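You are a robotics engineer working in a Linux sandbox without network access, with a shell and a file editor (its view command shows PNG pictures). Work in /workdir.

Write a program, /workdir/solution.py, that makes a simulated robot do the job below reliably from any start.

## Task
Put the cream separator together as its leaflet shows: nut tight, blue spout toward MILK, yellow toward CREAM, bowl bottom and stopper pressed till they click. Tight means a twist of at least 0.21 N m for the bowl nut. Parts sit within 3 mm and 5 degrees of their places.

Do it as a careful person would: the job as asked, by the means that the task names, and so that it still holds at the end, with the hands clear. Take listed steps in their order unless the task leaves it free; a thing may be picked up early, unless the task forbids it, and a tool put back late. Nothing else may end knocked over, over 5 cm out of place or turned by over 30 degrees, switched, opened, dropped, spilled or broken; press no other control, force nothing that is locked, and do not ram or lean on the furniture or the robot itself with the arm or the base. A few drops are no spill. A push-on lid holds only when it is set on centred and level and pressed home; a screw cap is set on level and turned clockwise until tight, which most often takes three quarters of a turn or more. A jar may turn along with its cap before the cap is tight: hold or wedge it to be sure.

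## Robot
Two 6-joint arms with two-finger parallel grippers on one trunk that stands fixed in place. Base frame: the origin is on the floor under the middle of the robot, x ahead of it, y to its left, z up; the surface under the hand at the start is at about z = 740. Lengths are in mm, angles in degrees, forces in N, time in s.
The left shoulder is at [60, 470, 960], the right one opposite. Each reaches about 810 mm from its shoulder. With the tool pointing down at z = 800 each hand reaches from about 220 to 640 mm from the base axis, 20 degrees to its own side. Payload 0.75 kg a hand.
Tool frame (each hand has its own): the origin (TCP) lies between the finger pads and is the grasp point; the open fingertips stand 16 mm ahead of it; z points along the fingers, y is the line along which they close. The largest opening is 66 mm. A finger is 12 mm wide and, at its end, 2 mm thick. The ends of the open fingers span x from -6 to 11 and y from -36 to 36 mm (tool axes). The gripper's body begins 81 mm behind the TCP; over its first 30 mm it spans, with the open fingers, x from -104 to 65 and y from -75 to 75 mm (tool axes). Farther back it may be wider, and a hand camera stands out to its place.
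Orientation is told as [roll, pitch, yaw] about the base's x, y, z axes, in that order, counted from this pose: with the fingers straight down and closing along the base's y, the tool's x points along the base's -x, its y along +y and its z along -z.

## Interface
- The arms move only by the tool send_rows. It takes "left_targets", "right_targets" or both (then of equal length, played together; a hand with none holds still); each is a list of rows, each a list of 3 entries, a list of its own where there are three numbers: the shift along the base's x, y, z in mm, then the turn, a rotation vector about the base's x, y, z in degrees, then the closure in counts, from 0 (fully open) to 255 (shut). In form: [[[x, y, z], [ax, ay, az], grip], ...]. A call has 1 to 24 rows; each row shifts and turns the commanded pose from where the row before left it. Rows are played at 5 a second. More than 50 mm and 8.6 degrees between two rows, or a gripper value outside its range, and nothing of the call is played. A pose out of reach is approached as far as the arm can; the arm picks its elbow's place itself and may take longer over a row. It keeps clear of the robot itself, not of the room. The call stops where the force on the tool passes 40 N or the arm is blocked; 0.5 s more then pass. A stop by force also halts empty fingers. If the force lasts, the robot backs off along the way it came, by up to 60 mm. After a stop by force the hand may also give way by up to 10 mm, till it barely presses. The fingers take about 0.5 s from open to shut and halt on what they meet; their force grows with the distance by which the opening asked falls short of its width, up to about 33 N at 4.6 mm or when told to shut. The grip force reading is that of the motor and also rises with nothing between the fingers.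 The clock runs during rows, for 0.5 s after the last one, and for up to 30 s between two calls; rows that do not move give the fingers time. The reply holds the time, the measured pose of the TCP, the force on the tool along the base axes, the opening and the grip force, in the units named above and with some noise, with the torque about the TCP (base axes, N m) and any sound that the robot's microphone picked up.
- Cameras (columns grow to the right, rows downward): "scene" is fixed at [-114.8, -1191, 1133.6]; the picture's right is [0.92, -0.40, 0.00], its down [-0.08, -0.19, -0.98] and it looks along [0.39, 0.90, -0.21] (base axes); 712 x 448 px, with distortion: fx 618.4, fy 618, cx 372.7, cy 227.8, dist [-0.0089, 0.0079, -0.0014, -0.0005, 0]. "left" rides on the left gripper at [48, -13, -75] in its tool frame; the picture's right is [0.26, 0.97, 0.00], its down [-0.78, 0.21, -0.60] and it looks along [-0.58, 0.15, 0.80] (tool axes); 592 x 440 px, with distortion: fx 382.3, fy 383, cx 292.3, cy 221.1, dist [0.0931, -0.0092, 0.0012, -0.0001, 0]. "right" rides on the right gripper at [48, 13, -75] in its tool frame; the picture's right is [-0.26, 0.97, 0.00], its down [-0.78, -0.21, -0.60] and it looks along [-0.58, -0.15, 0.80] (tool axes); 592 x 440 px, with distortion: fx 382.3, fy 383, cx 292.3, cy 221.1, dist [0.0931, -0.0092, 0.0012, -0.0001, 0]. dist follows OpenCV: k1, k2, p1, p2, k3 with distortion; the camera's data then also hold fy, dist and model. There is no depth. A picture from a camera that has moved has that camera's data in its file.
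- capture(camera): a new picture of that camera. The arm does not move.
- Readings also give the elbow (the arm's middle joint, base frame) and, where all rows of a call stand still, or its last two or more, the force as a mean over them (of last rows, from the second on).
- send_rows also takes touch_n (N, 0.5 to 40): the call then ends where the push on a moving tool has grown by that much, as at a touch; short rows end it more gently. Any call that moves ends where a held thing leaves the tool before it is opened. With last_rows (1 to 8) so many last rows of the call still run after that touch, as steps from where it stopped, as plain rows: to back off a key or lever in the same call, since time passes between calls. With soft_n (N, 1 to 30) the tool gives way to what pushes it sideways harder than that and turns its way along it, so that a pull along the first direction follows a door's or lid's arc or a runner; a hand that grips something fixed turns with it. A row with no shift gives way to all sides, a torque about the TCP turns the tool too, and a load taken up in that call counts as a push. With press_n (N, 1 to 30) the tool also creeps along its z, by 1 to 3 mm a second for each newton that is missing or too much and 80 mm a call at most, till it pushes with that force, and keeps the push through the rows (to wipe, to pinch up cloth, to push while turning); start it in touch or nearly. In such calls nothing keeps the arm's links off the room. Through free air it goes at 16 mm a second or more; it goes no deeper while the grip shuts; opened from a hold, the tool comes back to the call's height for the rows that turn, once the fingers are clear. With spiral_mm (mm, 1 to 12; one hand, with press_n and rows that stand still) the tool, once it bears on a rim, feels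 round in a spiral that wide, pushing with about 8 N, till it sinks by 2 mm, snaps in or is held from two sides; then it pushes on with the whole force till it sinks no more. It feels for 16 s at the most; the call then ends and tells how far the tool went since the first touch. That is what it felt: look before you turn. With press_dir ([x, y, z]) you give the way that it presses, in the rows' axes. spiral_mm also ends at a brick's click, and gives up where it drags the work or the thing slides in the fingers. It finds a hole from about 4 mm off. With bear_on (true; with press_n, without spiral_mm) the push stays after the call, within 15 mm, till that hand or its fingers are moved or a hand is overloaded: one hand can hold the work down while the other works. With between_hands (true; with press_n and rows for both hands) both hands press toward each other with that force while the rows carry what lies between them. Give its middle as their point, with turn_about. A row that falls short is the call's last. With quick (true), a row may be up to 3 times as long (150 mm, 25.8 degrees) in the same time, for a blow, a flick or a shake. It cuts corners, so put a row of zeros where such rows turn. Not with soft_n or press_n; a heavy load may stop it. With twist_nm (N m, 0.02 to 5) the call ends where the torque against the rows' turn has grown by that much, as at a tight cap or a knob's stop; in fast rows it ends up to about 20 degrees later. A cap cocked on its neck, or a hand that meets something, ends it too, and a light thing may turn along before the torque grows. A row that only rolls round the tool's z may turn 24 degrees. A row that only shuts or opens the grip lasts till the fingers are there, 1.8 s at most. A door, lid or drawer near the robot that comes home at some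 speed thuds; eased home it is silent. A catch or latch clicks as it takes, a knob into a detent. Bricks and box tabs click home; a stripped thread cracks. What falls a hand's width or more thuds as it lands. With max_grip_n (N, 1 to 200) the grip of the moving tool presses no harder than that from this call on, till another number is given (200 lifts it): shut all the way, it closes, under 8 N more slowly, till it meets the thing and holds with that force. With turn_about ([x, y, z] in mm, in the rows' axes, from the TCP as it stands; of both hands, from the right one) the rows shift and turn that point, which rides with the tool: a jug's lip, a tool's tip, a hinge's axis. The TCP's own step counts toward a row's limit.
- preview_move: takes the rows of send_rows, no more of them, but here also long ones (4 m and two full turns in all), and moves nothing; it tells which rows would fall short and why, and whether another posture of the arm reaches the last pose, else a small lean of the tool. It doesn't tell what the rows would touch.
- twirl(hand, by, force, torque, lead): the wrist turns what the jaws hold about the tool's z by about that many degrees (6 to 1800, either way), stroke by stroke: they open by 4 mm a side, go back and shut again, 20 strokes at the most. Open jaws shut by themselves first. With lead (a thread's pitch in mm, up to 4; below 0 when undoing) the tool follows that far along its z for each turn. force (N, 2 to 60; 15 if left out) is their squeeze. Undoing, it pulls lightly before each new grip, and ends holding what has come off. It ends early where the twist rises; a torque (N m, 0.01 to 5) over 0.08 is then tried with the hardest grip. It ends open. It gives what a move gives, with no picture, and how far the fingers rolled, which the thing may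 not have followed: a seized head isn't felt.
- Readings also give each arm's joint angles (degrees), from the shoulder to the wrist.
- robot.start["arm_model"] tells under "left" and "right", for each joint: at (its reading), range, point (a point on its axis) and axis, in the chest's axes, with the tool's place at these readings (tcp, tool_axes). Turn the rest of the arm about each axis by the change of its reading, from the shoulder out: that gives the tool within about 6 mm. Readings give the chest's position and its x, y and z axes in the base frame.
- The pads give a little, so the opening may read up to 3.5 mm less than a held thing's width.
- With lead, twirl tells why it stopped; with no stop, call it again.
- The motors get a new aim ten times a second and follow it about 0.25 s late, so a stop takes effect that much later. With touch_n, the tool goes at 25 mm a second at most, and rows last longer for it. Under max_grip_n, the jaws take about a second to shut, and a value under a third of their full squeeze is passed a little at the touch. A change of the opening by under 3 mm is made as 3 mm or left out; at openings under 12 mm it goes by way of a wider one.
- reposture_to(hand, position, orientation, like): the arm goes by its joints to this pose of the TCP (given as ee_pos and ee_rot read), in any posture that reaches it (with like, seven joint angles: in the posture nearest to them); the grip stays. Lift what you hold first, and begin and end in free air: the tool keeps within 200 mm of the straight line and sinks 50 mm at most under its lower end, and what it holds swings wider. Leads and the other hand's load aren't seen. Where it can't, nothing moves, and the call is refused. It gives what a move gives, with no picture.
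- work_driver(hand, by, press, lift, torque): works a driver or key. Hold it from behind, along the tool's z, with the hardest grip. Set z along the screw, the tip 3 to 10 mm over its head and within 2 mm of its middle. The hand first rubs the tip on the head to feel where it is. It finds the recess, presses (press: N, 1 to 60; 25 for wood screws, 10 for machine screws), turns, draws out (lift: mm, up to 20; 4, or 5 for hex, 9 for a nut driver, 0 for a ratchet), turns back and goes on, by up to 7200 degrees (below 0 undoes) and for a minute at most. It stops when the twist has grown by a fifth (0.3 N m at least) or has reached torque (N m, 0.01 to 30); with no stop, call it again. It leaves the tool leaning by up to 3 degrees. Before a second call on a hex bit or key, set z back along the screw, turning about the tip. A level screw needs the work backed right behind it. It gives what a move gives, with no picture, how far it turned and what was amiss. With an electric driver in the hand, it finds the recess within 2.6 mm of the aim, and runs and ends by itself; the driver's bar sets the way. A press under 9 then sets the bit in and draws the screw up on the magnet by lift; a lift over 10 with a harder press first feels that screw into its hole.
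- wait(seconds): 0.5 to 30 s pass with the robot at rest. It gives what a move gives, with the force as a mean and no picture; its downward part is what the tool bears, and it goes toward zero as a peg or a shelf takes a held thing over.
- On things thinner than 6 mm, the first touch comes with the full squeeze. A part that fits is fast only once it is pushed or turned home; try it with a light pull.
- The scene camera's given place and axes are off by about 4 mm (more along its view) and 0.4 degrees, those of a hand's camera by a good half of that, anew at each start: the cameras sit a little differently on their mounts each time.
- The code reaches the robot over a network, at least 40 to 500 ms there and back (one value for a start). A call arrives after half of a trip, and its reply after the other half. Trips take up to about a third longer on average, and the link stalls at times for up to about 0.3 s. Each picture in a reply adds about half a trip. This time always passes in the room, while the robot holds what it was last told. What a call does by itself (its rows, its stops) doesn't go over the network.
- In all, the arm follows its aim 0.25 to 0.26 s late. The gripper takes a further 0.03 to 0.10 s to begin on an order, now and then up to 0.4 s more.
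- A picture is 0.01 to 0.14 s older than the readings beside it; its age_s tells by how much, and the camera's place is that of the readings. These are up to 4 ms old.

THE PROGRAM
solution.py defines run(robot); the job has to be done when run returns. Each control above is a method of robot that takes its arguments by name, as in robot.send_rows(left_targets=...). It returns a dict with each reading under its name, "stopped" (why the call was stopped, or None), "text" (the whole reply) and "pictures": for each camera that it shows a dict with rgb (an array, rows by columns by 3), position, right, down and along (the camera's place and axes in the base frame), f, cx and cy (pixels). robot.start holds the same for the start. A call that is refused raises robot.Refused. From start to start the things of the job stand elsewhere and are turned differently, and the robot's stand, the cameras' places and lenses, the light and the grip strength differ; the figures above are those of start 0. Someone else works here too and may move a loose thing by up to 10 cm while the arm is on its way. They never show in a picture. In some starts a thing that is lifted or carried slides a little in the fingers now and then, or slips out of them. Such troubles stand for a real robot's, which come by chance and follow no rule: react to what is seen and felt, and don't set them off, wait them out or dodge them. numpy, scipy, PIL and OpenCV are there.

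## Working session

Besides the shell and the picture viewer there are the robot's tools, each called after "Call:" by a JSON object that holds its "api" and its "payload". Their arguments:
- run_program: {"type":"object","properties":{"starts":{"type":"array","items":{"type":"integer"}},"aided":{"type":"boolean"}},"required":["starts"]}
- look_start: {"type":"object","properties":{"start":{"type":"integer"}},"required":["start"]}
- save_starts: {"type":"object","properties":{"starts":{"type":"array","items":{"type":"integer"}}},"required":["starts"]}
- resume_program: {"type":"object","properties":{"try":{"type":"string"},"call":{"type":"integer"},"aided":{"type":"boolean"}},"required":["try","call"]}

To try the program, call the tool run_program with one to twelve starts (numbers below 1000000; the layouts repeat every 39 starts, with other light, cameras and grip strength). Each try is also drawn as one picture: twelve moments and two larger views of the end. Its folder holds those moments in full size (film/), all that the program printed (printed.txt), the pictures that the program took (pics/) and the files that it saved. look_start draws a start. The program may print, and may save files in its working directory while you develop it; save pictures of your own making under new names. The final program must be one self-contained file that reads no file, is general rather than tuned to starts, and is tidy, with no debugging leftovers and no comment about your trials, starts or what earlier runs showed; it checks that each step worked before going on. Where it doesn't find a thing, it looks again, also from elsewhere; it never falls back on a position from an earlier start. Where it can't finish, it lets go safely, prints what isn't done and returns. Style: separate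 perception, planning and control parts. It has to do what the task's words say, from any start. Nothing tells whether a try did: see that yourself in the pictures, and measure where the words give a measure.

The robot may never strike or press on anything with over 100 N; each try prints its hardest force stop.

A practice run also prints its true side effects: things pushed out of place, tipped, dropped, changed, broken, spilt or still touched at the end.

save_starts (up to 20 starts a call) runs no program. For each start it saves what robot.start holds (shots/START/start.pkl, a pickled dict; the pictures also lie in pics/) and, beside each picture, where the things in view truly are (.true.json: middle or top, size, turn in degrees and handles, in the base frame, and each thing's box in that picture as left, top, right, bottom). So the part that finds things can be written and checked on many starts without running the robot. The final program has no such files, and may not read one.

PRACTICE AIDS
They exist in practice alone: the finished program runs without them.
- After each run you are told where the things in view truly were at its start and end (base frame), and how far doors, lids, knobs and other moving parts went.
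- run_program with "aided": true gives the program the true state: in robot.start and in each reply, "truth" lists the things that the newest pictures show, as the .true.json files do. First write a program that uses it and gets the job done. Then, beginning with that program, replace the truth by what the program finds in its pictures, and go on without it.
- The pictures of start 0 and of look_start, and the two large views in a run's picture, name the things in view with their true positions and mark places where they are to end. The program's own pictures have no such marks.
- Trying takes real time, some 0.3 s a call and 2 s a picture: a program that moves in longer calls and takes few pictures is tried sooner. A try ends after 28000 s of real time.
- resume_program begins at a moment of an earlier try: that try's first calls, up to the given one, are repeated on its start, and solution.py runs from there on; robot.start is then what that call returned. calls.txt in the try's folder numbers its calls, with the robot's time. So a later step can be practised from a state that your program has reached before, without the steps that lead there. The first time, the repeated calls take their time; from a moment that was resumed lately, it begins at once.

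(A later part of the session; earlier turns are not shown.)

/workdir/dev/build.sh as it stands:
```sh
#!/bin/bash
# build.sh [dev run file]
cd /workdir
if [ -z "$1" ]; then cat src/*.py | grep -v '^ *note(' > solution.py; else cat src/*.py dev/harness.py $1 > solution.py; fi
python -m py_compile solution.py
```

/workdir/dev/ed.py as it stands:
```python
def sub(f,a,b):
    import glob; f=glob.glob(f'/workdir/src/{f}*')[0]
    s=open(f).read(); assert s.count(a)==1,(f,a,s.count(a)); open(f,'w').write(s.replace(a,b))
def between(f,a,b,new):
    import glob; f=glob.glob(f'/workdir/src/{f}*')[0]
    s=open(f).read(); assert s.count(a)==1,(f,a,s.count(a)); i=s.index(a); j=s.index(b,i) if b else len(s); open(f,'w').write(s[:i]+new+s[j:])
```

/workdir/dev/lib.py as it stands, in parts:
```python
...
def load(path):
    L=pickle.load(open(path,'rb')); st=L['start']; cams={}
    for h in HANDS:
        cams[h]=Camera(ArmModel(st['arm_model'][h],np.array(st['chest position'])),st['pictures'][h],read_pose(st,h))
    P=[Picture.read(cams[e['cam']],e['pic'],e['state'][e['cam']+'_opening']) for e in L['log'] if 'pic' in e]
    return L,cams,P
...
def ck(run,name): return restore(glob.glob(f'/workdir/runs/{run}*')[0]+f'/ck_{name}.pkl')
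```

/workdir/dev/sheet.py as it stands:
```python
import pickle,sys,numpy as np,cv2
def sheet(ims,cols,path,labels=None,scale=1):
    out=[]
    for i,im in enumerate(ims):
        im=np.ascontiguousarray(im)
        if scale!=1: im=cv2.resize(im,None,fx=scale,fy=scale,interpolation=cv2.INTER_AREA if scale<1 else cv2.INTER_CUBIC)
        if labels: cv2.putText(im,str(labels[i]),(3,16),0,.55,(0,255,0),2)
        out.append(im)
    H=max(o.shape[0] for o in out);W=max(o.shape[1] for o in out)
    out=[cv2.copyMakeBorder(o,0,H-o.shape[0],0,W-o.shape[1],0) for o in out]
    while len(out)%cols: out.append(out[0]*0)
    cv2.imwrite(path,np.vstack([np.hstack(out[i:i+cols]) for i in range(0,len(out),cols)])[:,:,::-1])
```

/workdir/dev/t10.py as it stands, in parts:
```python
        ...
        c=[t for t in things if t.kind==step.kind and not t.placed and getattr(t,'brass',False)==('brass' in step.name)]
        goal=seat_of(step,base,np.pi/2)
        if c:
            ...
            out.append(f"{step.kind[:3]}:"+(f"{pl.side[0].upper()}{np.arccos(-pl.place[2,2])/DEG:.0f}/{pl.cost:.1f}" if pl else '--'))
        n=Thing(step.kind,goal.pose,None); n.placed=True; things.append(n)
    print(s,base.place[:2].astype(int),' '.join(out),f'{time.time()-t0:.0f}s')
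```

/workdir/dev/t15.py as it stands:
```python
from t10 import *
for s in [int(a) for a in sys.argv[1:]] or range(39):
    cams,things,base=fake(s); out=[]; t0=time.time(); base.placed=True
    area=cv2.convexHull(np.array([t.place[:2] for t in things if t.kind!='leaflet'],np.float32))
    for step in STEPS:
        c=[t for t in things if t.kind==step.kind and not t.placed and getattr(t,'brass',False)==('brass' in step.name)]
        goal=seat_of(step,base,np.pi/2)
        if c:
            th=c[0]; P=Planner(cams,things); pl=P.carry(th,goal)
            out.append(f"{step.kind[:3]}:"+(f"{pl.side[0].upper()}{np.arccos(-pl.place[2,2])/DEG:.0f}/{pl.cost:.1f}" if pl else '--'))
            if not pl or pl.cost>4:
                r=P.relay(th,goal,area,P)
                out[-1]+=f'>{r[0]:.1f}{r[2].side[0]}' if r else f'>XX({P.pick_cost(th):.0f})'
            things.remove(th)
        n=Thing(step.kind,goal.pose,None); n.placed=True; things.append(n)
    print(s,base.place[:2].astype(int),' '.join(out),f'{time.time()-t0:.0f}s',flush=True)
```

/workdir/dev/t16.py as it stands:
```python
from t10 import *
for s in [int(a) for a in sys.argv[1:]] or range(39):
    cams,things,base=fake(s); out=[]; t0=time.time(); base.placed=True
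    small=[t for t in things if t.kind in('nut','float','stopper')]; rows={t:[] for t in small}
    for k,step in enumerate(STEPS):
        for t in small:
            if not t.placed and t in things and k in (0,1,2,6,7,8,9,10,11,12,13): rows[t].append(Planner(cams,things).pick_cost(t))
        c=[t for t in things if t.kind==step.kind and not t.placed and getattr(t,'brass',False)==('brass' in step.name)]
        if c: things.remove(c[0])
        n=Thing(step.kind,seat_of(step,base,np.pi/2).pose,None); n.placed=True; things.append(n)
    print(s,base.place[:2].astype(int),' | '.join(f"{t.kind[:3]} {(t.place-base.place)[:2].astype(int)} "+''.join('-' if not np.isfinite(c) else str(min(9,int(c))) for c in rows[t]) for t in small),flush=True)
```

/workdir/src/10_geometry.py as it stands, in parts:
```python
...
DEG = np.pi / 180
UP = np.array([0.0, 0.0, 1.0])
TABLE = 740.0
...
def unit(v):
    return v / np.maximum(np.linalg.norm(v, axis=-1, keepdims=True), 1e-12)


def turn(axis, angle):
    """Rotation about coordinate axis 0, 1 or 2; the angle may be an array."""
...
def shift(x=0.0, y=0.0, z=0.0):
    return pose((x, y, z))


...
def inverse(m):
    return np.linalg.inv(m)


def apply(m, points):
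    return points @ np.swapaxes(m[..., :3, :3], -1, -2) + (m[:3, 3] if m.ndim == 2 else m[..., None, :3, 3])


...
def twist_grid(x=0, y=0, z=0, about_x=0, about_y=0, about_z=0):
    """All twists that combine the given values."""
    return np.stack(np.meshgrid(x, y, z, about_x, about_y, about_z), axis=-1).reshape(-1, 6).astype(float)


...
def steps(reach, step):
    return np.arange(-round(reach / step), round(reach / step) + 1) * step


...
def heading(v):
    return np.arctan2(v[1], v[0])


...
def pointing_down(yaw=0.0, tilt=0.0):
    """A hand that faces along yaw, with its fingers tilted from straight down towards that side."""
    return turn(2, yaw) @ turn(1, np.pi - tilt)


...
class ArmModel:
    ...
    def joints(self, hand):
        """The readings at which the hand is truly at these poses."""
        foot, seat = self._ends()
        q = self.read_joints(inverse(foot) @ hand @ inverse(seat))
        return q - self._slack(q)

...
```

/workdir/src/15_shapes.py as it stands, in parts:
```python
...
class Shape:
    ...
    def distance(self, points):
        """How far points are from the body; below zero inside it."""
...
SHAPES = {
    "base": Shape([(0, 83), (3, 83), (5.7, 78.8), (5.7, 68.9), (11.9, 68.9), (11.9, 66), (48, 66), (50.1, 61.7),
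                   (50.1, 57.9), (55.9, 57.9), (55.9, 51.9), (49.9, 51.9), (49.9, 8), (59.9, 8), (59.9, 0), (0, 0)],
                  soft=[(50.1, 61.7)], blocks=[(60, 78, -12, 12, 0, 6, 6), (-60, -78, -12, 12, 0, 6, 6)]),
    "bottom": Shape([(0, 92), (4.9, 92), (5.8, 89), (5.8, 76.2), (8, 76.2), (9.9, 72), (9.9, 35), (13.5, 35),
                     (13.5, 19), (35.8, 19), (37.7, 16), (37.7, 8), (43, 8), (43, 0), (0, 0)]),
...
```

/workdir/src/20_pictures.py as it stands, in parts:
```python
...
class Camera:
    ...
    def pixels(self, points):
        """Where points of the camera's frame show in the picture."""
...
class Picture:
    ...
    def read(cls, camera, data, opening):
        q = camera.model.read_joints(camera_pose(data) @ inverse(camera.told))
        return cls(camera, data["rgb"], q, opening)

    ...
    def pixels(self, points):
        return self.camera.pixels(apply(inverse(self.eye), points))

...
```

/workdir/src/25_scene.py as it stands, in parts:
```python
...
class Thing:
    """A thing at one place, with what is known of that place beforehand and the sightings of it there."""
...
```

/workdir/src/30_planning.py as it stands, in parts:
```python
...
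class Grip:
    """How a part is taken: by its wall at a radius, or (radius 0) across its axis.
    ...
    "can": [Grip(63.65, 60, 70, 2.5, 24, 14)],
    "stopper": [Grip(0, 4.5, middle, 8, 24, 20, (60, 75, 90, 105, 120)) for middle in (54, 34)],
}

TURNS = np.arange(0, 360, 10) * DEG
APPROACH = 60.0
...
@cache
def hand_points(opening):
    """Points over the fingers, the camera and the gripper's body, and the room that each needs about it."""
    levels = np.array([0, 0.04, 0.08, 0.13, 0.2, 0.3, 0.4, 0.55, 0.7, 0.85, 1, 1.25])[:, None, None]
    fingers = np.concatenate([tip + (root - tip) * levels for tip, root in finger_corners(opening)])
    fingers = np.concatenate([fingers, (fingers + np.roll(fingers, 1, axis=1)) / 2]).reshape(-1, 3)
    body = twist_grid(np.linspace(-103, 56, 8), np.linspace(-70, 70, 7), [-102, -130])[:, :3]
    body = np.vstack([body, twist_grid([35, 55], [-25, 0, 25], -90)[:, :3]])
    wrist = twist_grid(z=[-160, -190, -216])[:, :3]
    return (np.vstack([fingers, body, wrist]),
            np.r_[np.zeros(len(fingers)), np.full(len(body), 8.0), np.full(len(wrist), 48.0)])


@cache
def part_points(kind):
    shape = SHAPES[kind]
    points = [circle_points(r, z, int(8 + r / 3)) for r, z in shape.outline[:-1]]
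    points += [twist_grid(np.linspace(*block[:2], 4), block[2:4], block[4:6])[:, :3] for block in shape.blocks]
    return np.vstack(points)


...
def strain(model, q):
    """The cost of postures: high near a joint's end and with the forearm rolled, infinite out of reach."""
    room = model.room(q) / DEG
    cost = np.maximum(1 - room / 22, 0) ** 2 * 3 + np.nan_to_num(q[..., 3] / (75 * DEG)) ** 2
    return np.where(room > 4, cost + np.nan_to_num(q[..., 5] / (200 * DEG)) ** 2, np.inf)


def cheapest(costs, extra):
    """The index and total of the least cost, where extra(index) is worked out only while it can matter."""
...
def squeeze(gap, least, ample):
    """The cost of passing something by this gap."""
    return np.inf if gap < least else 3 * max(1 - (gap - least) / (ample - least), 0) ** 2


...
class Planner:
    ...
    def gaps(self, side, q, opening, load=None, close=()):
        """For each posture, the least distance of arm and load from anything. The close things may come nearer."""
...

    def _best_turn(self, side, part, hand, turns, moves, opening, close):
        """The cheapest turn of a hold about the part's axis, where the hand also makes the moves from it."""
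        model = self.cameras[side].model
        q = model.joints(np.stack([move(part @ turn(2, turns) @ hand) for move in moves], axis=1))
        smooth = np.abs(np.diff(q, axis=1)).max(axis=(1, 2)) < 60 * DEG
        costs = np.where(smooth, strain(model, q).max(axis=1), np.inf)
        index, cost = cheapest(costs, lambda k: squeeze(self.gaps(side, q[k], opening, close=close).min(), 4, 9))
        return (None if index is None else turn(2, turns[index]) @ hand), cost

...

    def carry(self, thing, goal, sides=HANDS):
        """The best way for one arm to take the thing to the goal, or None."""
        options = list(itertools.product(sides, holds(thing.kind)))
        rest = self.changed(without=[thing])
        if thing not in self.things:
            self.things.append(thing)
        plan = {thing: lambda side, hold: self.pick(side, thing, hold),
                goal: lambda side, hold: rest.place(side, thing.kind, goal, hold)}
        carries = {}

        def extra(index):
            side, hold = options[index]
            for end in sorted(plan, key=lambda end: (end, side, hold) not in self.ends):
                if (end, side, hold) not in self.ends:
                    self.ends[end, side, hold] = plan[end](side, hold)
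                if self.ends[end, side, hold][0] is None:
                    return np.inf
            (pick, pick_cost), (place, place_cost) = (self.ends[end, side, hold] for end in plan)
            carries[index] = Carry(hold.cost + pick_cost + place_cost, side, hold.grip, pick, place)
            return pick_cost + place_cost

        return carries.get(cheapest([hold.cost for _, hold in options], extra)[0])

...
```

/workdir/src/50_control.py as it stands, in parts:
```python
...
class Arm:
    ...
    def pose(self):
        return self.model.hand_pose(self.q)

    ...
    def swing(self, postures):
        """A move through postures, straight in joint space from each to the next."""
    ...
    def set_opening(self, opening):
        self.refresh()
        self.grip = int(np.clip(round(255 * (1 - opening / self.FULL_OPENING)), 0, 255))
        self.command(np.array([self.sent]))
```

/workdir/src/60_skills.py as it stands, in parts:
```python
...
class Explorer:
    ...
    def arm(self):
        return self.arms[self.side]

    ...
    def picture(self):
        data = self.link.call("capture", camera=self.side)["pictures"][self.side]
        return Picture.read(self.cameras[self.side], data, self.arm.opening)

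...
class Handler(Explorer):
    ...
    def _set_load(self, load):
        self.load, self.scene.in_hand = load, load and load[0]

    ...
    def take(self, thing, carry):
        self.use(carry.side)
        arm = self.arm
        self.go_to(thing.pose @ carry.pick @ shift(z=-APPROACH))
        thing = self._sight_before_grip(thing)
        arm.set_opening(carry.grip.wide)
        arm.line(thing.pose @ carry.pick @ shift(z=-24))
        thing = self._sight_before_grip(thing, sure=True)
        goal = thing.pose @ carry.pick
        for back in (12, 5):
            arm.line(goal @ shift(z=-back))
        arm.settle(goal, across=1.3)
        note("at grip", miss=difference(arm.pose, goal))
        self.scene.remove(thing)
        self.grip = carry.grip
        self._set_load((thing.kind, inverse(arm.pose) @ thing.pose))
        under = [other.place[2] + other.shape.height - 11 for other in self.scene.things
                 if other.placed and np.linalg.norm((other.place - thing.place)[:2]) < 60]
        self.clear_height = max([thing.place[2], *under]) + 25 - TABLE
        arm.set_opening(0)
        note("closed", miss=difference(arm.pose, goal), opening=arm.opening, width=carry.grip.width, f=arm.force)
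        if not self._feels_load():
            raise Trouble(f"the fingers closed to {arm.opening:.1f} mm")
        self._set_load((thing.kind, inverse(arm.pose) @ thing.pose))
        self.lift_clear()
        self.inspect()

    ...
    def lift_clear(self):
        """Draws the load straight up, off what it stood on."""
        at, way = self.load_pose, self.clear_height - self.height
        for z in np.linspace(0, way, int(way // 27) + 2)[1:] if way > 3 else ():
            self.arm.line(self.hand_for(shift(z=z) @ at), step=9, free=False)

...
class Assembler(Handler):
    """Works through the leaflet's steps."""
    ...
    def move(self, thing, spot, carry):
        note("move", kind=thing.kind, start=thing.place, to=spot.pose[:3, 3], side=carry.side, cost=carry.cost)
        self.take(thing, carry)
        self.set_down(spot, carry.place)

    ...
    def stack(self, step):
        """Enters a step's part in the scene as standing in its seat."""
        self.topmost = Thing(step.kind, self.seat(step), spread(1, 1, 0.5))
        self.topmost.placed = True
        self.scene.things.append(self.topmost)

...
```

```bash
cd /workdir && export OMP_NUM_THREADS=1 && sed -i 's/goal=seat_of(step,base,np.pi\/2)/goal=goal_of(step,base,np.pi\/2)/; s/n=Thing(step.kind,goal.pose,None)/n=Thing(step.kind,seat_of(step,base,np.pi\/2),None)/' dev/t15.py dev/t10.py && sed -i 's/np.pi\/2).pose,None/np.pi\/2),None/' dev/t16.py && (python dev/t16.py $(seq 0 19) > /tmp/a.txt & python dev/t16.py $(seq 20 38) > /tmp/b.txt; wait; cat /tmp/a.txt /tmp/b.txt)
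```

```text
0 [420   0] flo [ 210 -311] 111111111 | sto [  66 -108] -------4444
1 [420 -50] flo [ 161 -174] 111111111 | nut [-62  59] 01112 | sto [103 -13] -----------
2 [ 420 -150] flo [ 123 -264] 000000000 | nut [139 -11] 11111 | sto [-175  -39] 22222213333
3 [ 420 -100] flo [158 -91] 111111122 | nut [56 83] 24444 | sto [126  89] 11111055555
4 [ 420 -100] flo [ 138 -145] 000000000 | nut [134 -65] 11111 | sto [-40  82] 00000001111
5 [420 -50] flo [ 150 -159] 000000000 | nut [-133  -67] 00000 | sto [-85  58] 4222334----
6 [ 420 -150] flo [135  14] 111111--- | nut [ 83 379] 00000 | sto [-160   27] 2225555----
7 [ 420 -100] flo [ 135 -145] 000000000 | nut [144  78] 77887 | sto [ 27 139] 33333344444
8 [470 -50] flo [ 137 -237] 000000000 | nut [148 377] 00000 | sto [185  55] -----------
9 [ 420 -100] flo [143   6] 222222333 | nut [ 94 -78] 00000 | sto [-163  -26] 22222211111
10 [ 420 -100] flo [136  40] 233444--- | nut [-79 -51] 0113- | sto [  61 -107] 111222-----
11 [ 420 -200] flo [ 114 -103] 000000000 | nut [121  22] 00000 | sto [51 74] 222222-----
12 [ 420 -150] flo [ 133 -201] 000000000 | nut [244 386] 33333 | sto [ 100 -114] 22222223333
13 [420   0] flo [97 60] 111233366 | nut [-35 325] 00000 | sto [163 -94] -------5555
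14 [ 470 -100] flo [135 -23] 2333337-- | nut [-83 -45] 01112 | sto [-82 165] 00000000000
15 [ 420 -100] flo [ 163 -136] 111111111 | nut [70 71] 2---6 | sto [-81  55] 222222-----
16 [ 470 -250] flo [138  84] 2222222-- | nut [-176  117] 00000 | sto [-175   66] 11122222222
17 [ 470 -200] flo [  69 -244] 000000000 | nut [ 26 324] 00000 | sto [88 44] 333366-----
18 [ 420 -100] flo [-27 159] 000000000 | nut [-78  28] 01113 | sto [132 124] 2----------
19 [ 420 -200] flo [-79  43] 000011377 | nut [167  46] 22222 | sto [40 62] 10000002222
20 [ 420 -300] flo [146 -47] 000000000 | nut [126 133] 00000 | sto [103 -70] 2222223----
21 [ 420 -200] flo [ 122 -178] 000000000 | nut [ 15 366] 00000 | sto [154 -51] 1112-------
22 [ 420 -100] flo [144 -30] 111111111 | nut [-127   71] 00000 | sto [145  44] 200000-----
23 [ 420 -100] flo [149 -87] 111111111 | nut [130  -6] 12222 | sto [ 39 128] 10000000000
24 [470 -50] flo [ 161 -131] 222222222 | nut [107 296] 00000 | sto [-112   12] 11111111111
25 [ 470 -150] flo [139 -17] 222222344 | nut [156  56] 666-- | sto [23  9] 2----------
26 [ 420 -100] flo [137  17] 2222337-- | nut [-122  -59] 00000 | sto [-54  55] 244566-----
27 [420   0] flo [ 260 -296] 777777777 | nut [-36  76] 01112 | sto [ 50 142] 22222233333
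28 [ 420 -100] flo [104  56] 255677--- | nut [245 287] 55555 | sto [  2 227] 10000011111
29 [ 420 -100] flo [ 135 -147] 000000000 | nut [71 68] 25556 | sto [-214  -41] 13344433333
30 [ 420 -100] flo [ 152 -179] 000000000 | nut [ 83 -68] 00000 | sto [159 -84] 22223335555
31 [ 420 -100] flo [150 -53] 111111111 | nut [-74 -68] 00012 | sto [-132   59] 11110022222
32 [ 470 -100] flo [ 135 -118] 111111111 | nut [ -4 119] 11112 | sto [-94 -19] 22222211111
33 [ 420 -150] flo [ 134 -156] 000000000 | nut [47 66] 0---- | sto [-215  -98] 11112222222
34 [ 470 -150] flo [81 69] 2-------- | nut [146  57] ----- | sto [  94 -198] 11111111111
35 [ 420 -100] flo [129 -74] 000000000 | nut [105  56] 46668 | sto [-95  69] 2222224----
36 [ 420 -150] flo [99 59] 1111----- | nut [123  -3] 00001 | sto [-112   90] 22222222222
37 [ 470 -150] flo [92 63] 2-------- | nut [-23 109] 01112 | sto [   2 -324] 00000001111
38 [420 -50] flo [ 241 -318] 111111111 | nut [-71 -41] 0334- | sto [-94   9] -----------
```

```bash
cd /workdir && export OMP_NUM_THREADS=1 && cat > dev/e14.py <<'EOF'


def run(robot):
    w=Assembler(robot); L,R=w.arms['left'],w.arms['right']
    L.swing([L.model.joints(pose([420,150,900],pointing_down(-40*DEG)))])
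    cam=w.cameras['right']; eye=np.array([330,-170,1020.]); z=unit(np.array([420,150,1030.])-eye); x=unit(np.cross(z,UP))*-1
    E=pose(eye,np.c_[x,np.cross(z,x),z]); q=R.model.joints(E@inverse(cam.mount)); print(q/DEG)
    R.swing([q]); w.side='right'; out=[]
    for yaw in (-150,-105,-60,-15,30,75):
        L.swing([L.model.joints(pose([420,150,900],pointing_down(yaw*DEG)))])
        p=w.picture(); out.append((p.rgb.astype(np.uint8),p.eye,L.pose))
    L.set_opening(24); L.swing([L.model.joints(pose([420,150,900],pointing_down(-105*DEG)))]); p=w.picture(); out.append((p.rgb.astype(np.uint8),p.eye,L.pose))
    L.swing([L.model.joints(pose([420,130,1000],pointing_down(-100*DEG,75*DEG)))]); p=w.picture(); out.append((p.rgb.astype(np.uint8),p.eye,L.pose))
    pickle.dump(out,open('hands.pkl','wb'))
EOF
dev/build.sh dev/e14.py
```

```text
(no output)
```

Call:
{"api": "run_program", "payload": {"starts": [2]}}

```text
start 2: the program ran to its end; ended at 38 s after 20 calls; force stops 0; side effects: none; picture: runs/024_start2/film.png
truly, at the start (base frame, mm): rubber ring middle [309.0, 154.0, 751.0], turned -93.0 degrees; steel disc middle [401.0, 23.0, 751.0], turned -96.0 degrees; steel disc middle [561.0, 125.0, 751.0], turned 25.0 degrees; steel disc middle [671.0, 224.0, 751.0], turned -92.0 degrees; brass top disc middle [452.0, 188.0, 751.0], turned -173.0 degrees; bowl hood middle [519.0, -19.0, 772.0], turned -90.0 degrees; blue milk spout middle [280.0, -347.0, 772.0], turned 97.0 degrees; yellow cream spout middle [421.0, -337.0, 766.0], turned -92.0 degrees; float chamber middle [425.0, -499.0, 759.0], turned -94.0 degrees; orange float middle [543.0, -414.0, 752.0], turned -50.0 degrees; milk can middle [693.0, -481.0, 779.0], turned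 -77.0 degrees; bowl bottom middle [302.0, -56.0, 786.0], turned -95.0 degrees; bowl nut middle [559.0, -161.0, 747.0], turned -56.0 degrees; can stopper middle [280.0, -215.0, 750.0], turned -123.0 degrees; ring rest middle [309.0, 154.0, 744.0], turned -93.0 degrees; stopper holder middle [260.0, -150.0, 751.0], turned -90.0 degrees
truly, at the end (base frame, mm): rubber ring middle [309.0, 154.0, 751.0], turned -93.0 degrees; steel disc middle [401.0, 23.0, 751.0], turned -96.0 degrees; steel disc middle [561.0, 125.0, 751.0], turned 25.0 degrees; steel disc middle [671.0, 224.0, 751.0], turned -92.0 degrees; brass top disc middle [452.0, 188.0, 751.0], turned -173.0 degrees; bowl hood middle [519.0, -19.0, 772.0], turned -90.0 degrees; blue milk spout middle [280.0, -347.0, 772.0], turned 97.0 degrees; yellow cream spout middle [421.0, -337.0, 766.0], turned -92.0 degrees; float chamber middle [425.0, -499.0, 759.0], turned -94.0 degrees; orange float middle [543.0, -414.0, 752.0], turned -50.0 degrees; milk can middle [693.0, -481.0, 779.0], turned -77.0 degrees; bowl bottom middle [302.0, -56.0, 786.0], turned -95.0 degrees; bowl nut middle [559.0, -161.0, 747.0], turned -56.0 degrees; can stopper middle [280.0, -215.0, 750.0], turned -123.0 degrees; ring rest middle [309.0, 154.0, 744.0], turned -93.0 degrees; stopper holder middle [260.0, -150.0, 751.0], turned -90.0 degrees
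[ 42.36   1.39 113.72  62.72  29.26 -93.94]
```

```bash
cd /workdir && export OMP_NUM_THREADS=1 && cat > dev/t26.py <<'EOF'
from lib import *
w=ck('021','step13'); cam=w.cameras['right']; ims=[]
for rgb,eye,hand in pickle.load(open('/workdir/runs/024_start2/hands.pkl','rb')):
    im=rgb.copy(); T=inverse(eye)@hand
    def box(x0,x1,y0,y1,z0,z1,col):
        c=np.array(list(itertools.product((x0,x1),(y0,y1),(z0,z1))),float)
        for i,j in itertools.combinations(range(8),2):
            if bin(i^j).count('1')==1: cv2.polylines(im,[np.rint(cam.pixels(apply(T,np.linspace(c[i],c[j],8)))).astype(np.int32)],False,col,1)
    for b in eval(sys.argv[1]): box(*b,(0,255,255))
    ims.append(im[::-1,::-1])
sheet(ims,3,'/workdir/pics/ns.png',[str(i) for i in range(8)],1)
EOF
cd dev; python t26.py "[(-108,61,-75,75,-97,-127)]"
```

```text
(no output)
```

View /workdir/pics/ns.png

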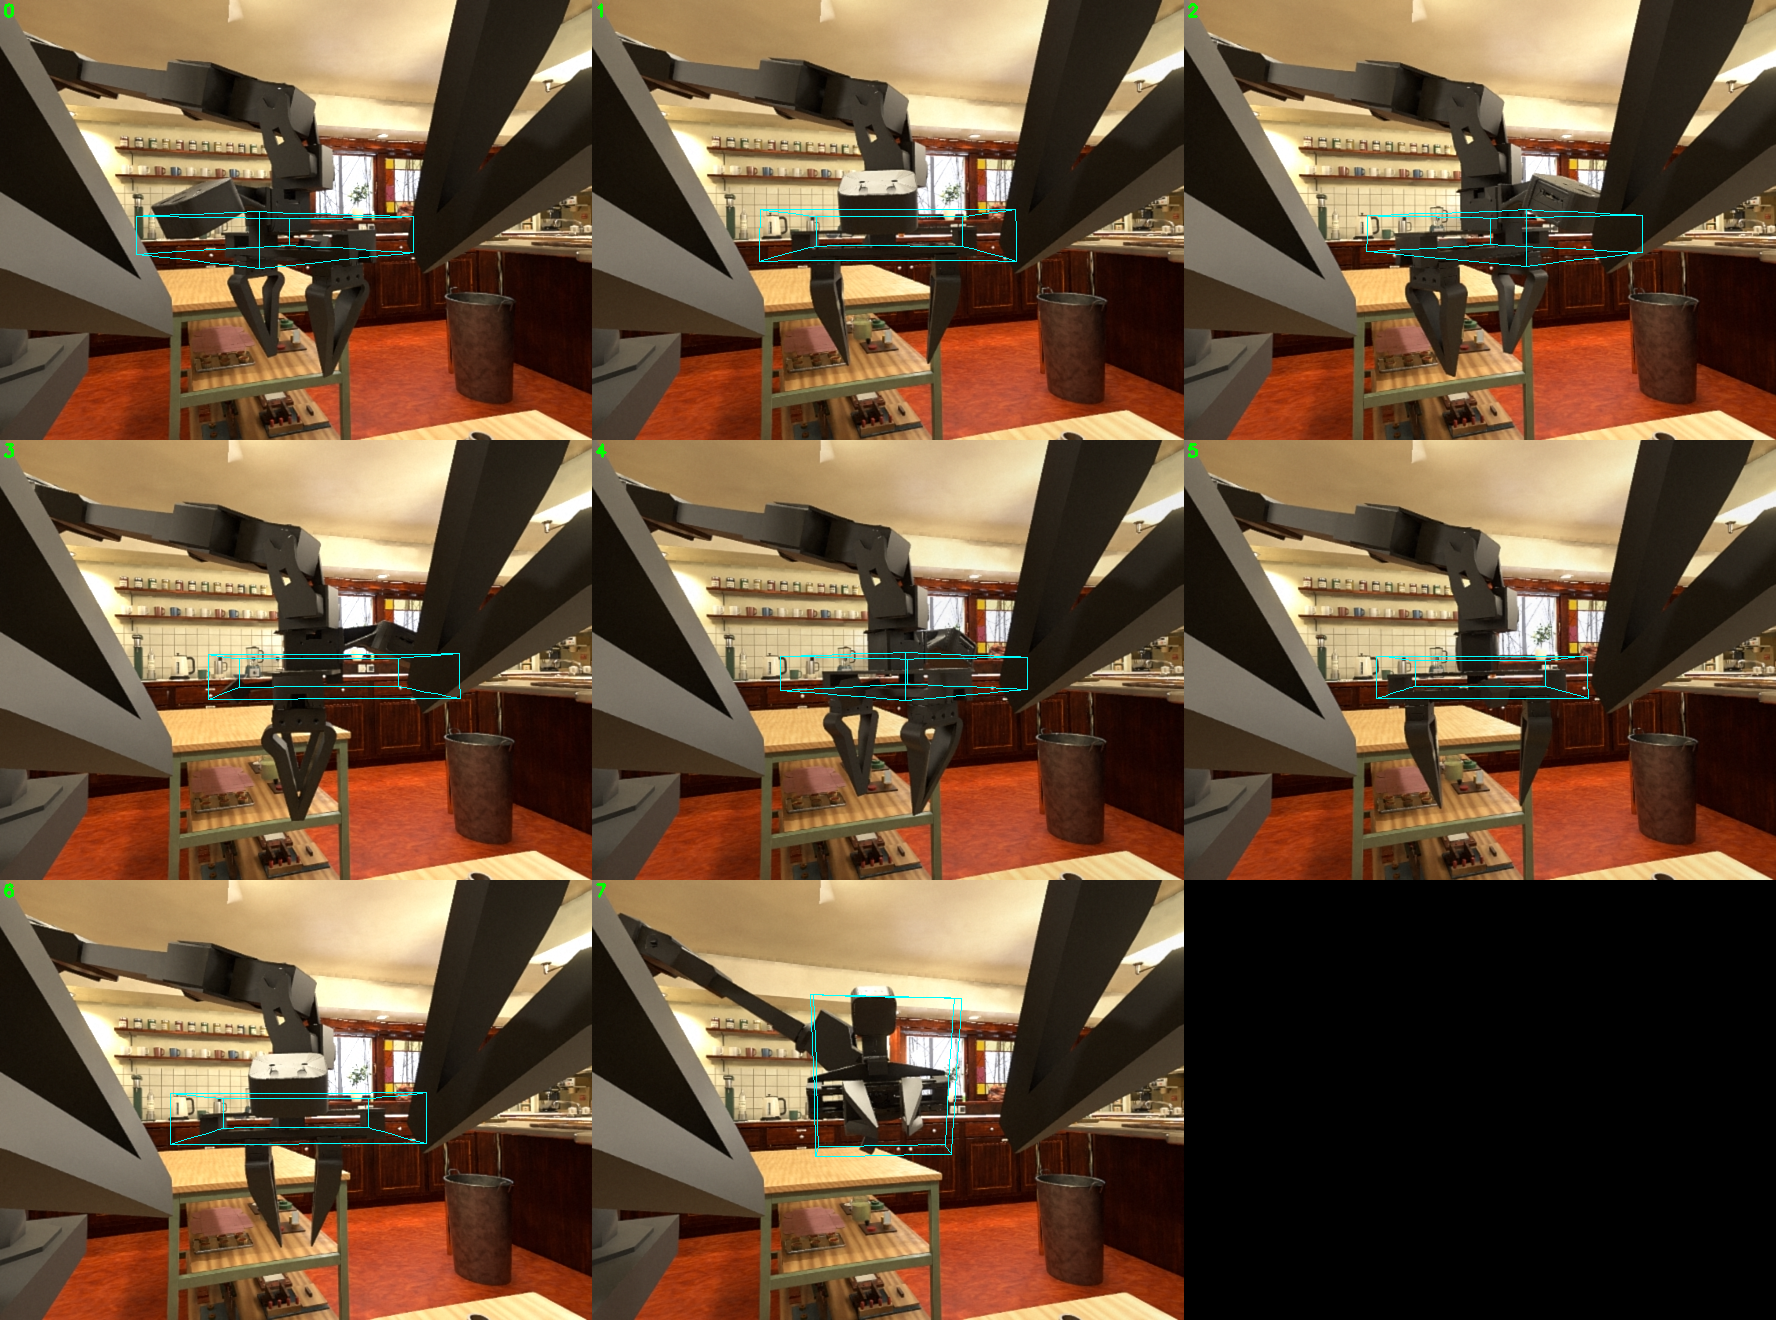

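```bash
cd /workdir/dev && export OMP_NUM_THREADS=1 && python t26.py "[(-34,24,-75,75,-88,-122),(-108,-34,-24,24,-108,-150),(24,61,-34,34,-82,-122)]" && python -c "
import cv2; im=cv2.imread('/workdir/pics/ns.png'); import numpy as np
c=lambda i: cv2.resize(im[(i//3)*440+40:(i//3)*440+400,(i%3)*592+120:(i%3)*592+480],None,fx=1.5,fy=1.5)
cv2.imwrite('/workdir/pics/ns.png',np.vstack([np.hstack([c(i) for i in r]) for r in ((0,2,3),(5,6,7))]))"
```

```text
(no output)
```

View /workdir/pics/ns.png

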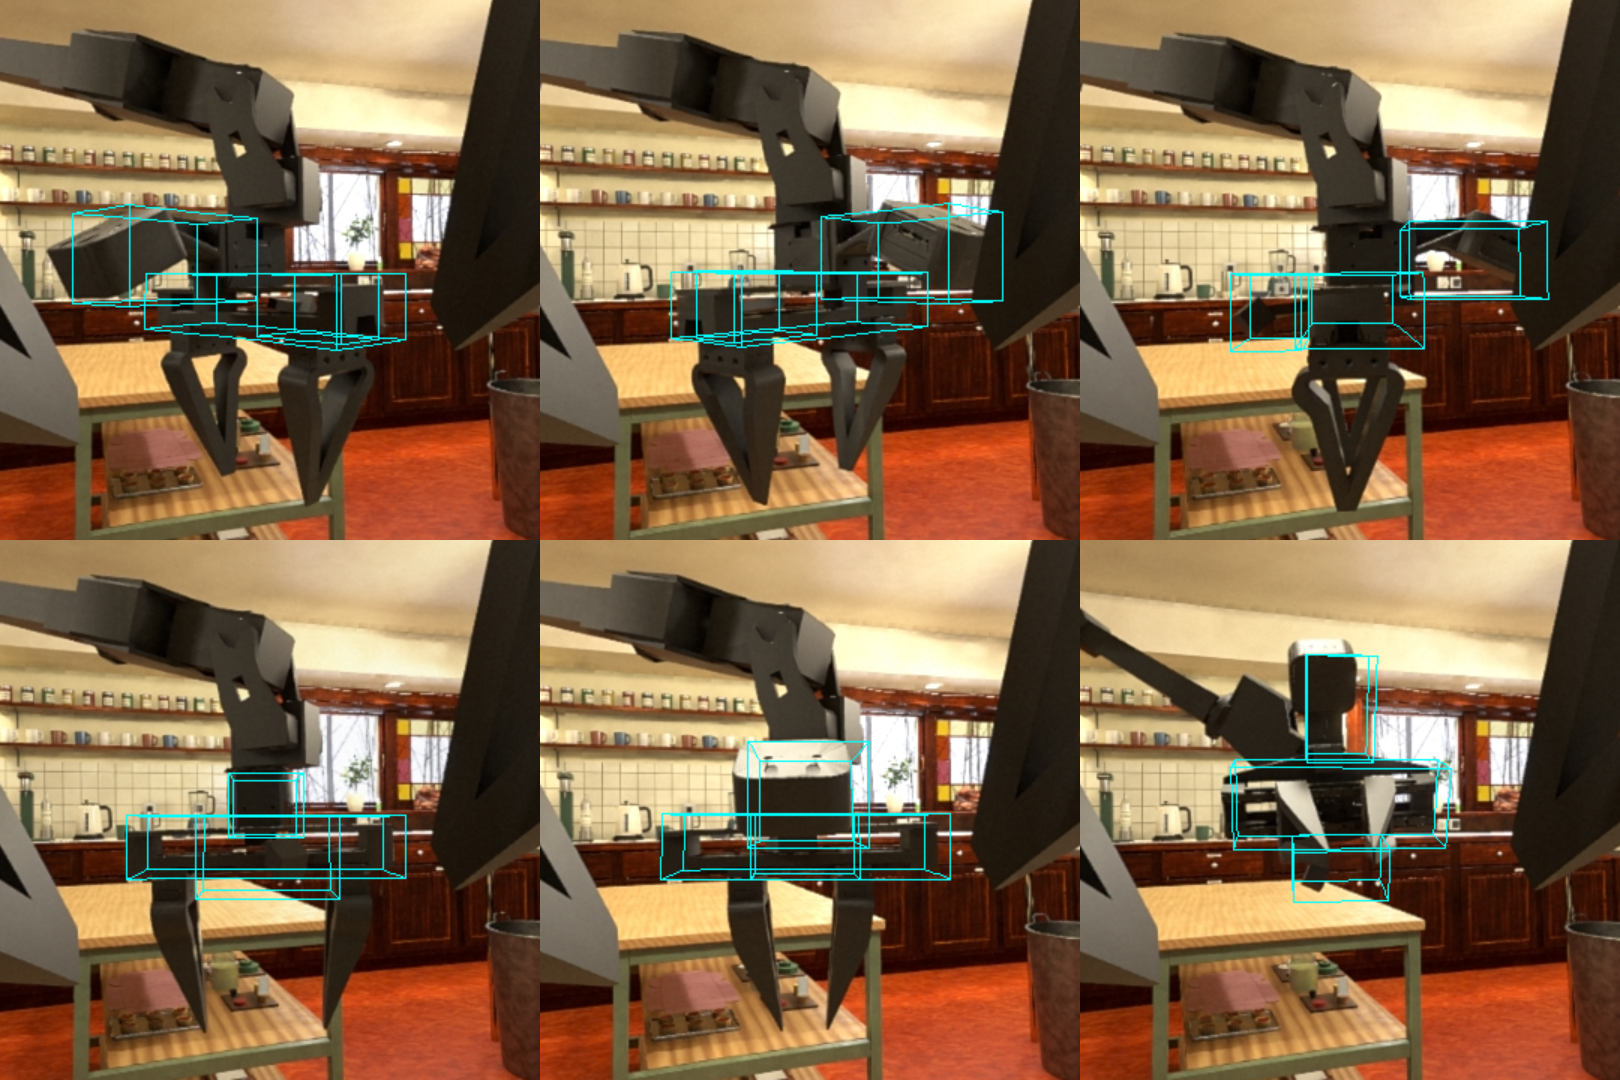

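```bash
cd /workdir && export OMP_NUM_THREADS=1 && python - <<'EOF'
exec(open('dev/ed.py').read())
between('30','    body = twist_grid(np.linspace(-103','\n\n@cache\ndef part_points','''    rail = twist_grid([-27, -5, 17], np.linspace(-69, 69, 8), [-94, -116])[:, :3]
    housing = twist_grid(np.linspace(-101, -45, 4), [-17, 0, 17], [-114, -132, -148])[:, :3]
    camera = twist_grid([35, 50], [-14, 0, 14], -99)[:, :3]
    wrist = twist_grid(z=[-145, -168, -192, -216])[:, :3]
    groups = fingers, rail, housing, camera, wrist
    return np.vstack(groups), np.repeat([0.0, 8, 8, 14, 44], [len(group) for group in groups])
''')
sub('30','''    "stopper": [Grip(0, 4.5, middle, 8, 24, 20, (60, 75, 90, 105, 120)) for middle in (54, 34)],
''','''    "stopper": [Grip(0, 4.5, middle, 8, wide, 20, (55, 65, 75, 90, 105, 115, 125))
                for middle, wide in ((54, 24), (34, 24), (44, 33))],
''')
between('30','    def _best_turn(','    def carry(','''    def _best_turn(self, side, part, hands, costs, moves, opening, close):
        """The cheapest of these poses of the hand on a part, where the hand also makes the moves from it."""
        model = self.cameras[side].model
        q = model.joints(np.stack([move(part @ hands) for move in moves], axis=1))
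        smooth = np.abs(np.diff(q, axis=1)).max(axis=(1, 2)) < 60 * DEG
        costs = np.where(smooth, costs + strain(model, q).max(axis=1), np.inf)
        index, cost = cheapest(costs, lambda k: squeeze(self.gaps(side, q[k], opening, close=close).min(), 4, 9))
        return (None if index is None else hands[index]), cost

    def _skewed(self, stopper, grip):
        """Turns of a hold on a lying stopper's stem, and their costs: the closing fingers swing it square to them."""
        middle = shift(*apply(stopper.pose, grip.middle * UP))
        turns, costs = [], []
        for skew in steps(45, 15) * DEG:
            swung = middle @ turn(2, skew * np.array([0.5, 1])) @ inverse(middle) @ stopper.pose
            points = apply(swung, part_points("stopper"))
            if not skew or all(other.shape.distance(apply(inverse(other.pose), points)).min() > 3
                               for other in self.things if other is not stopper):
                turns.append(inverse(stopper.pose) @ swung[1] @ hold_turns("stopper", stopper.pose))
                costs.append(np.full(len(turns[-1]), abs(skew) / (30 * DEG)))
        return np.concatenate(turns), np.concatenate(costs)

    def pick(self, side, thing, hold):
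        turns, costs = hold_turns(thing.kind, thing.pose), 0
        if thing.kind == "stopper" and hold.grip.wide > 3.5 * hold.grip.width:
            turns, costs = self._skewed(thing, hold.grip)
        moves = [lambda hand: shift(z=20) @ hand] + [lambda hand, back=back: hand @ shift(z=-back)
                                                     for back in (0, 15, 35, APPROACH)]
        close = [thing] + [other for other in self.things if other.kind == "rest" and thing.kind == "ring"
                           or other.placed and thing.place[2] > TABLE + 40]
        return self._best_turn(side, thing.pose, turns @ hold.hand, costs, moves, hold.grip.wide, close)

    def place(self, side, kind, goal, hold):
        moves = [lambda hand, up=up: shift(z=up * goal.above) @ hand for up in (1, 0.6, 0.3, 0)]
        turned = goal.pose @ turn(2, -goal.sweep / 2) @ inverse(goal.pose)
        moves += [lambda hand: turned @ hand @ shift(z=-20), lambda hand: turned @ turned @ hand @ shift(z=-45)]
        moves += [lambda hand: turned @ turned @ hand] if goal.sweep else []
        close = [thing for thing in self.things if thing.placed] + [Thing(kind, goal.pose, None)]
        return self._best_turn(side, goal.pose, hold_turns(kind, goal.pose) @ hold.hand, 0, moves, hold.grip.narrow, close)

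''')
sub('30','''@cache
def hand_points''','''def hold_turns(kind, at):
    """The turns about a part's axis that leave a hold the same hold, and bring the hand from above."""
    if SHAPES[kind].blocks:
        return np.eye(4)[None]
    return turn(2, TURNS if at[2, 2] > 0.5 else heading(at[2, :2]) + np.pi + steps(25, 5) * DEG)


@cache
def hand_points''')
sub('60','''        self._set_load((thing.kind, inverse(arm.pose) @ thing.pose))
        self.lift_clear()''','''        self._set_load((thing.kind, inverse(carry.place) if thing.kind == "stopper" else inverse(arm.pose) @ thing.pose))
        self.lift_clear()''')
EOF
(python dev/t16.py $(seq 0 19) > /tmp/a.txt & python dev/t16.py $(seq 20 38) > /tmp/b.txt; wait; cat /tmp/a.txt /tmp/b.txt)
```

```text
0 [420   0] flo [ 210 -311] 111111111 | sto [  66 -108] -------4444
1 [420 -50] flo [ 161 -174] 000000000 | nut [-62  59] 01112 | sto [103 -13] 33333344444
2 [ 420 -150] flo [ 123 -264] 000000000 | nut [139 -11] 00000 | sto [-175  -39] 22222201111
3 [ 420 -100] flo [158 -91] 000000000 | nut [56 83] 24444 | sto [126  89] 11111044444
4 [ 420 -100] flo [ 138 -145] 000000000 | nut [134 -65] 00000 | sto [-40  82] 00000000000
5 [420 -50] flo [ 150 -159] 000000000 | nut [-133  -67] 00000 | sto [-85  58] 22223344444
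6 [ 420 -150] flo [135  14] 111111111 | nut [ 83 379] 00000 | sto [-160   27] 22222233333
7 [ 420 -100] flo [ 135 -145] 000000000 | nut [144  78] 55555 | sto [ 27 139] 22222244444
8 [470 -50] flo [ 137 -237] 000000000 | nut [148 377] 00000 | sto [185  55] 3---66-----
9 [ 420 -100] flo [143   6] 222222333 | nut [ 94 -78] 00000 | sto [-163  -26] 22222211111
10 [ 420 -100] flo [136  40] 222222--- | nut [-79 -51] 00001 | sto [  61 -107] 11123343333
11 [ 420 -200] flo [ 114 -103] 000000000 | nut [121  22] 00000 | sto [51 74] 2222222222-
12 [ 420 -150] flo [ 133 -201] 000000000 | nut [244 386] 33333 | sto [ 100 -114] 11111111111
13 [420   0] flo [97 60] 111222222 | nut [-35 325] 00000 | sto [163 -94] 44444444444
14 [ 470 -100] flo [135 -23] 222233666 | nut [-83 -45] 00001 | sto [-82 165] 00000000000
15 [ 420 -100] flo [ 163 -136] 000000000 | nut [70 71] 26664 | sto [-81  55] 22222233333
16 [ 470 -250] flo [138  84] 222222222 | nut [-176  117] 00000 | sto [-175   66] 11111111111
17 [ 470 -200] flo [  69 -244] 000000000 | nut [ 26 324] 00000 | sto [88 44] 333344-----
18 [ 420 -100] flo [-27 159] 000000000 | nut [-78  28] 00012 | sto [132 124] 24445566666
19 [ 420 -200] flo [-79  43] 000011133 | nut [167  46] 11111 | sto [40 62] 10000000000
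20 [ 420 -300] flo [146 -47] 000000000 | nut [126 133] 00000 | sto [103 -70] 22222222222
21 [ 420 -200] flo [ 122 -178] 000000000 | nut [ 15 366] 00000 | sto [154 -51] 11111111111
22 [ 420 -100] flo [144 -30] 111111111 | nut [-127   71] 00000 | sto [145  44] 30000055555
23 [ 420 -100] flo [149 -87] 000000000 | nut [130  -6] 11111 | sto [ 39 128] 10000000000
24 [470 -50] flo [ 161 -131] 222222222 | nut [107 296] 00000 | sto [-112   12] 11111100000
25 [ 470 -150] flo [139 -17] 222222333 | nut [156  56] 55555 | sto [23  9] 133--------
26 [ 420 -100] flo [137  17] 222222566 | nut [-122  -59] 00000 | sto [-54  55] 22222235555
27 [420   0] flo [ 260 -296] 222222222 | nut [-36  76] 01112 | sto [ 50 142] 22222233333
28 [ 420 -100] flo [104  56] 222366--- | nut [245 287] 44444 | sto [  2 227] 00000011111
29 [ 420 -100] flo [ 135 -147] 000000000 | nut [71 68] 25555 | sto [-214  -41] 11111111111
30 [ 420 -100] flo [ 152 -179] 000000000 | nut [ 83 -68] 00000 | sto [159 -84] 22222222222
31 [ 420 -100] flo [150 -53] 111111111 | nut [-74 -68] 00000 | sto [-132   59] 10000011111
32 [ 470 -100] flo [ 135 -118] 111111111 | nut [ -4 119] 11111 | sto [-94 -19] 22222210000
33 [ 420 -150] flo [ 134 -156] 000000000 | nut [47 66] 033-- | sto [-215  -98] 11112222222
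34 [ 470 -150] flo [81 69] 255------ | nut [146  57] 5555- | sto [  94 -198] 11111111111
35 [ 420 -100] flo [129 -74] 000000000 | nut [105  56] 22337 | sto [-95  69] 22222233333
36 [ 420 -150] flo [99 59] 111111--- | nut [123  -3] 00000 | sto [-112   90] 22222222222
37 [ 470 -150] flo [92 63] 245------ | nut [-23 109] 00001 | sto [   2 -324] 00000000000
38 [420 -50] flo [ 241 -318] 111111111 | nut [-71 -41] 02225 | sto [-94   9] -----------
```

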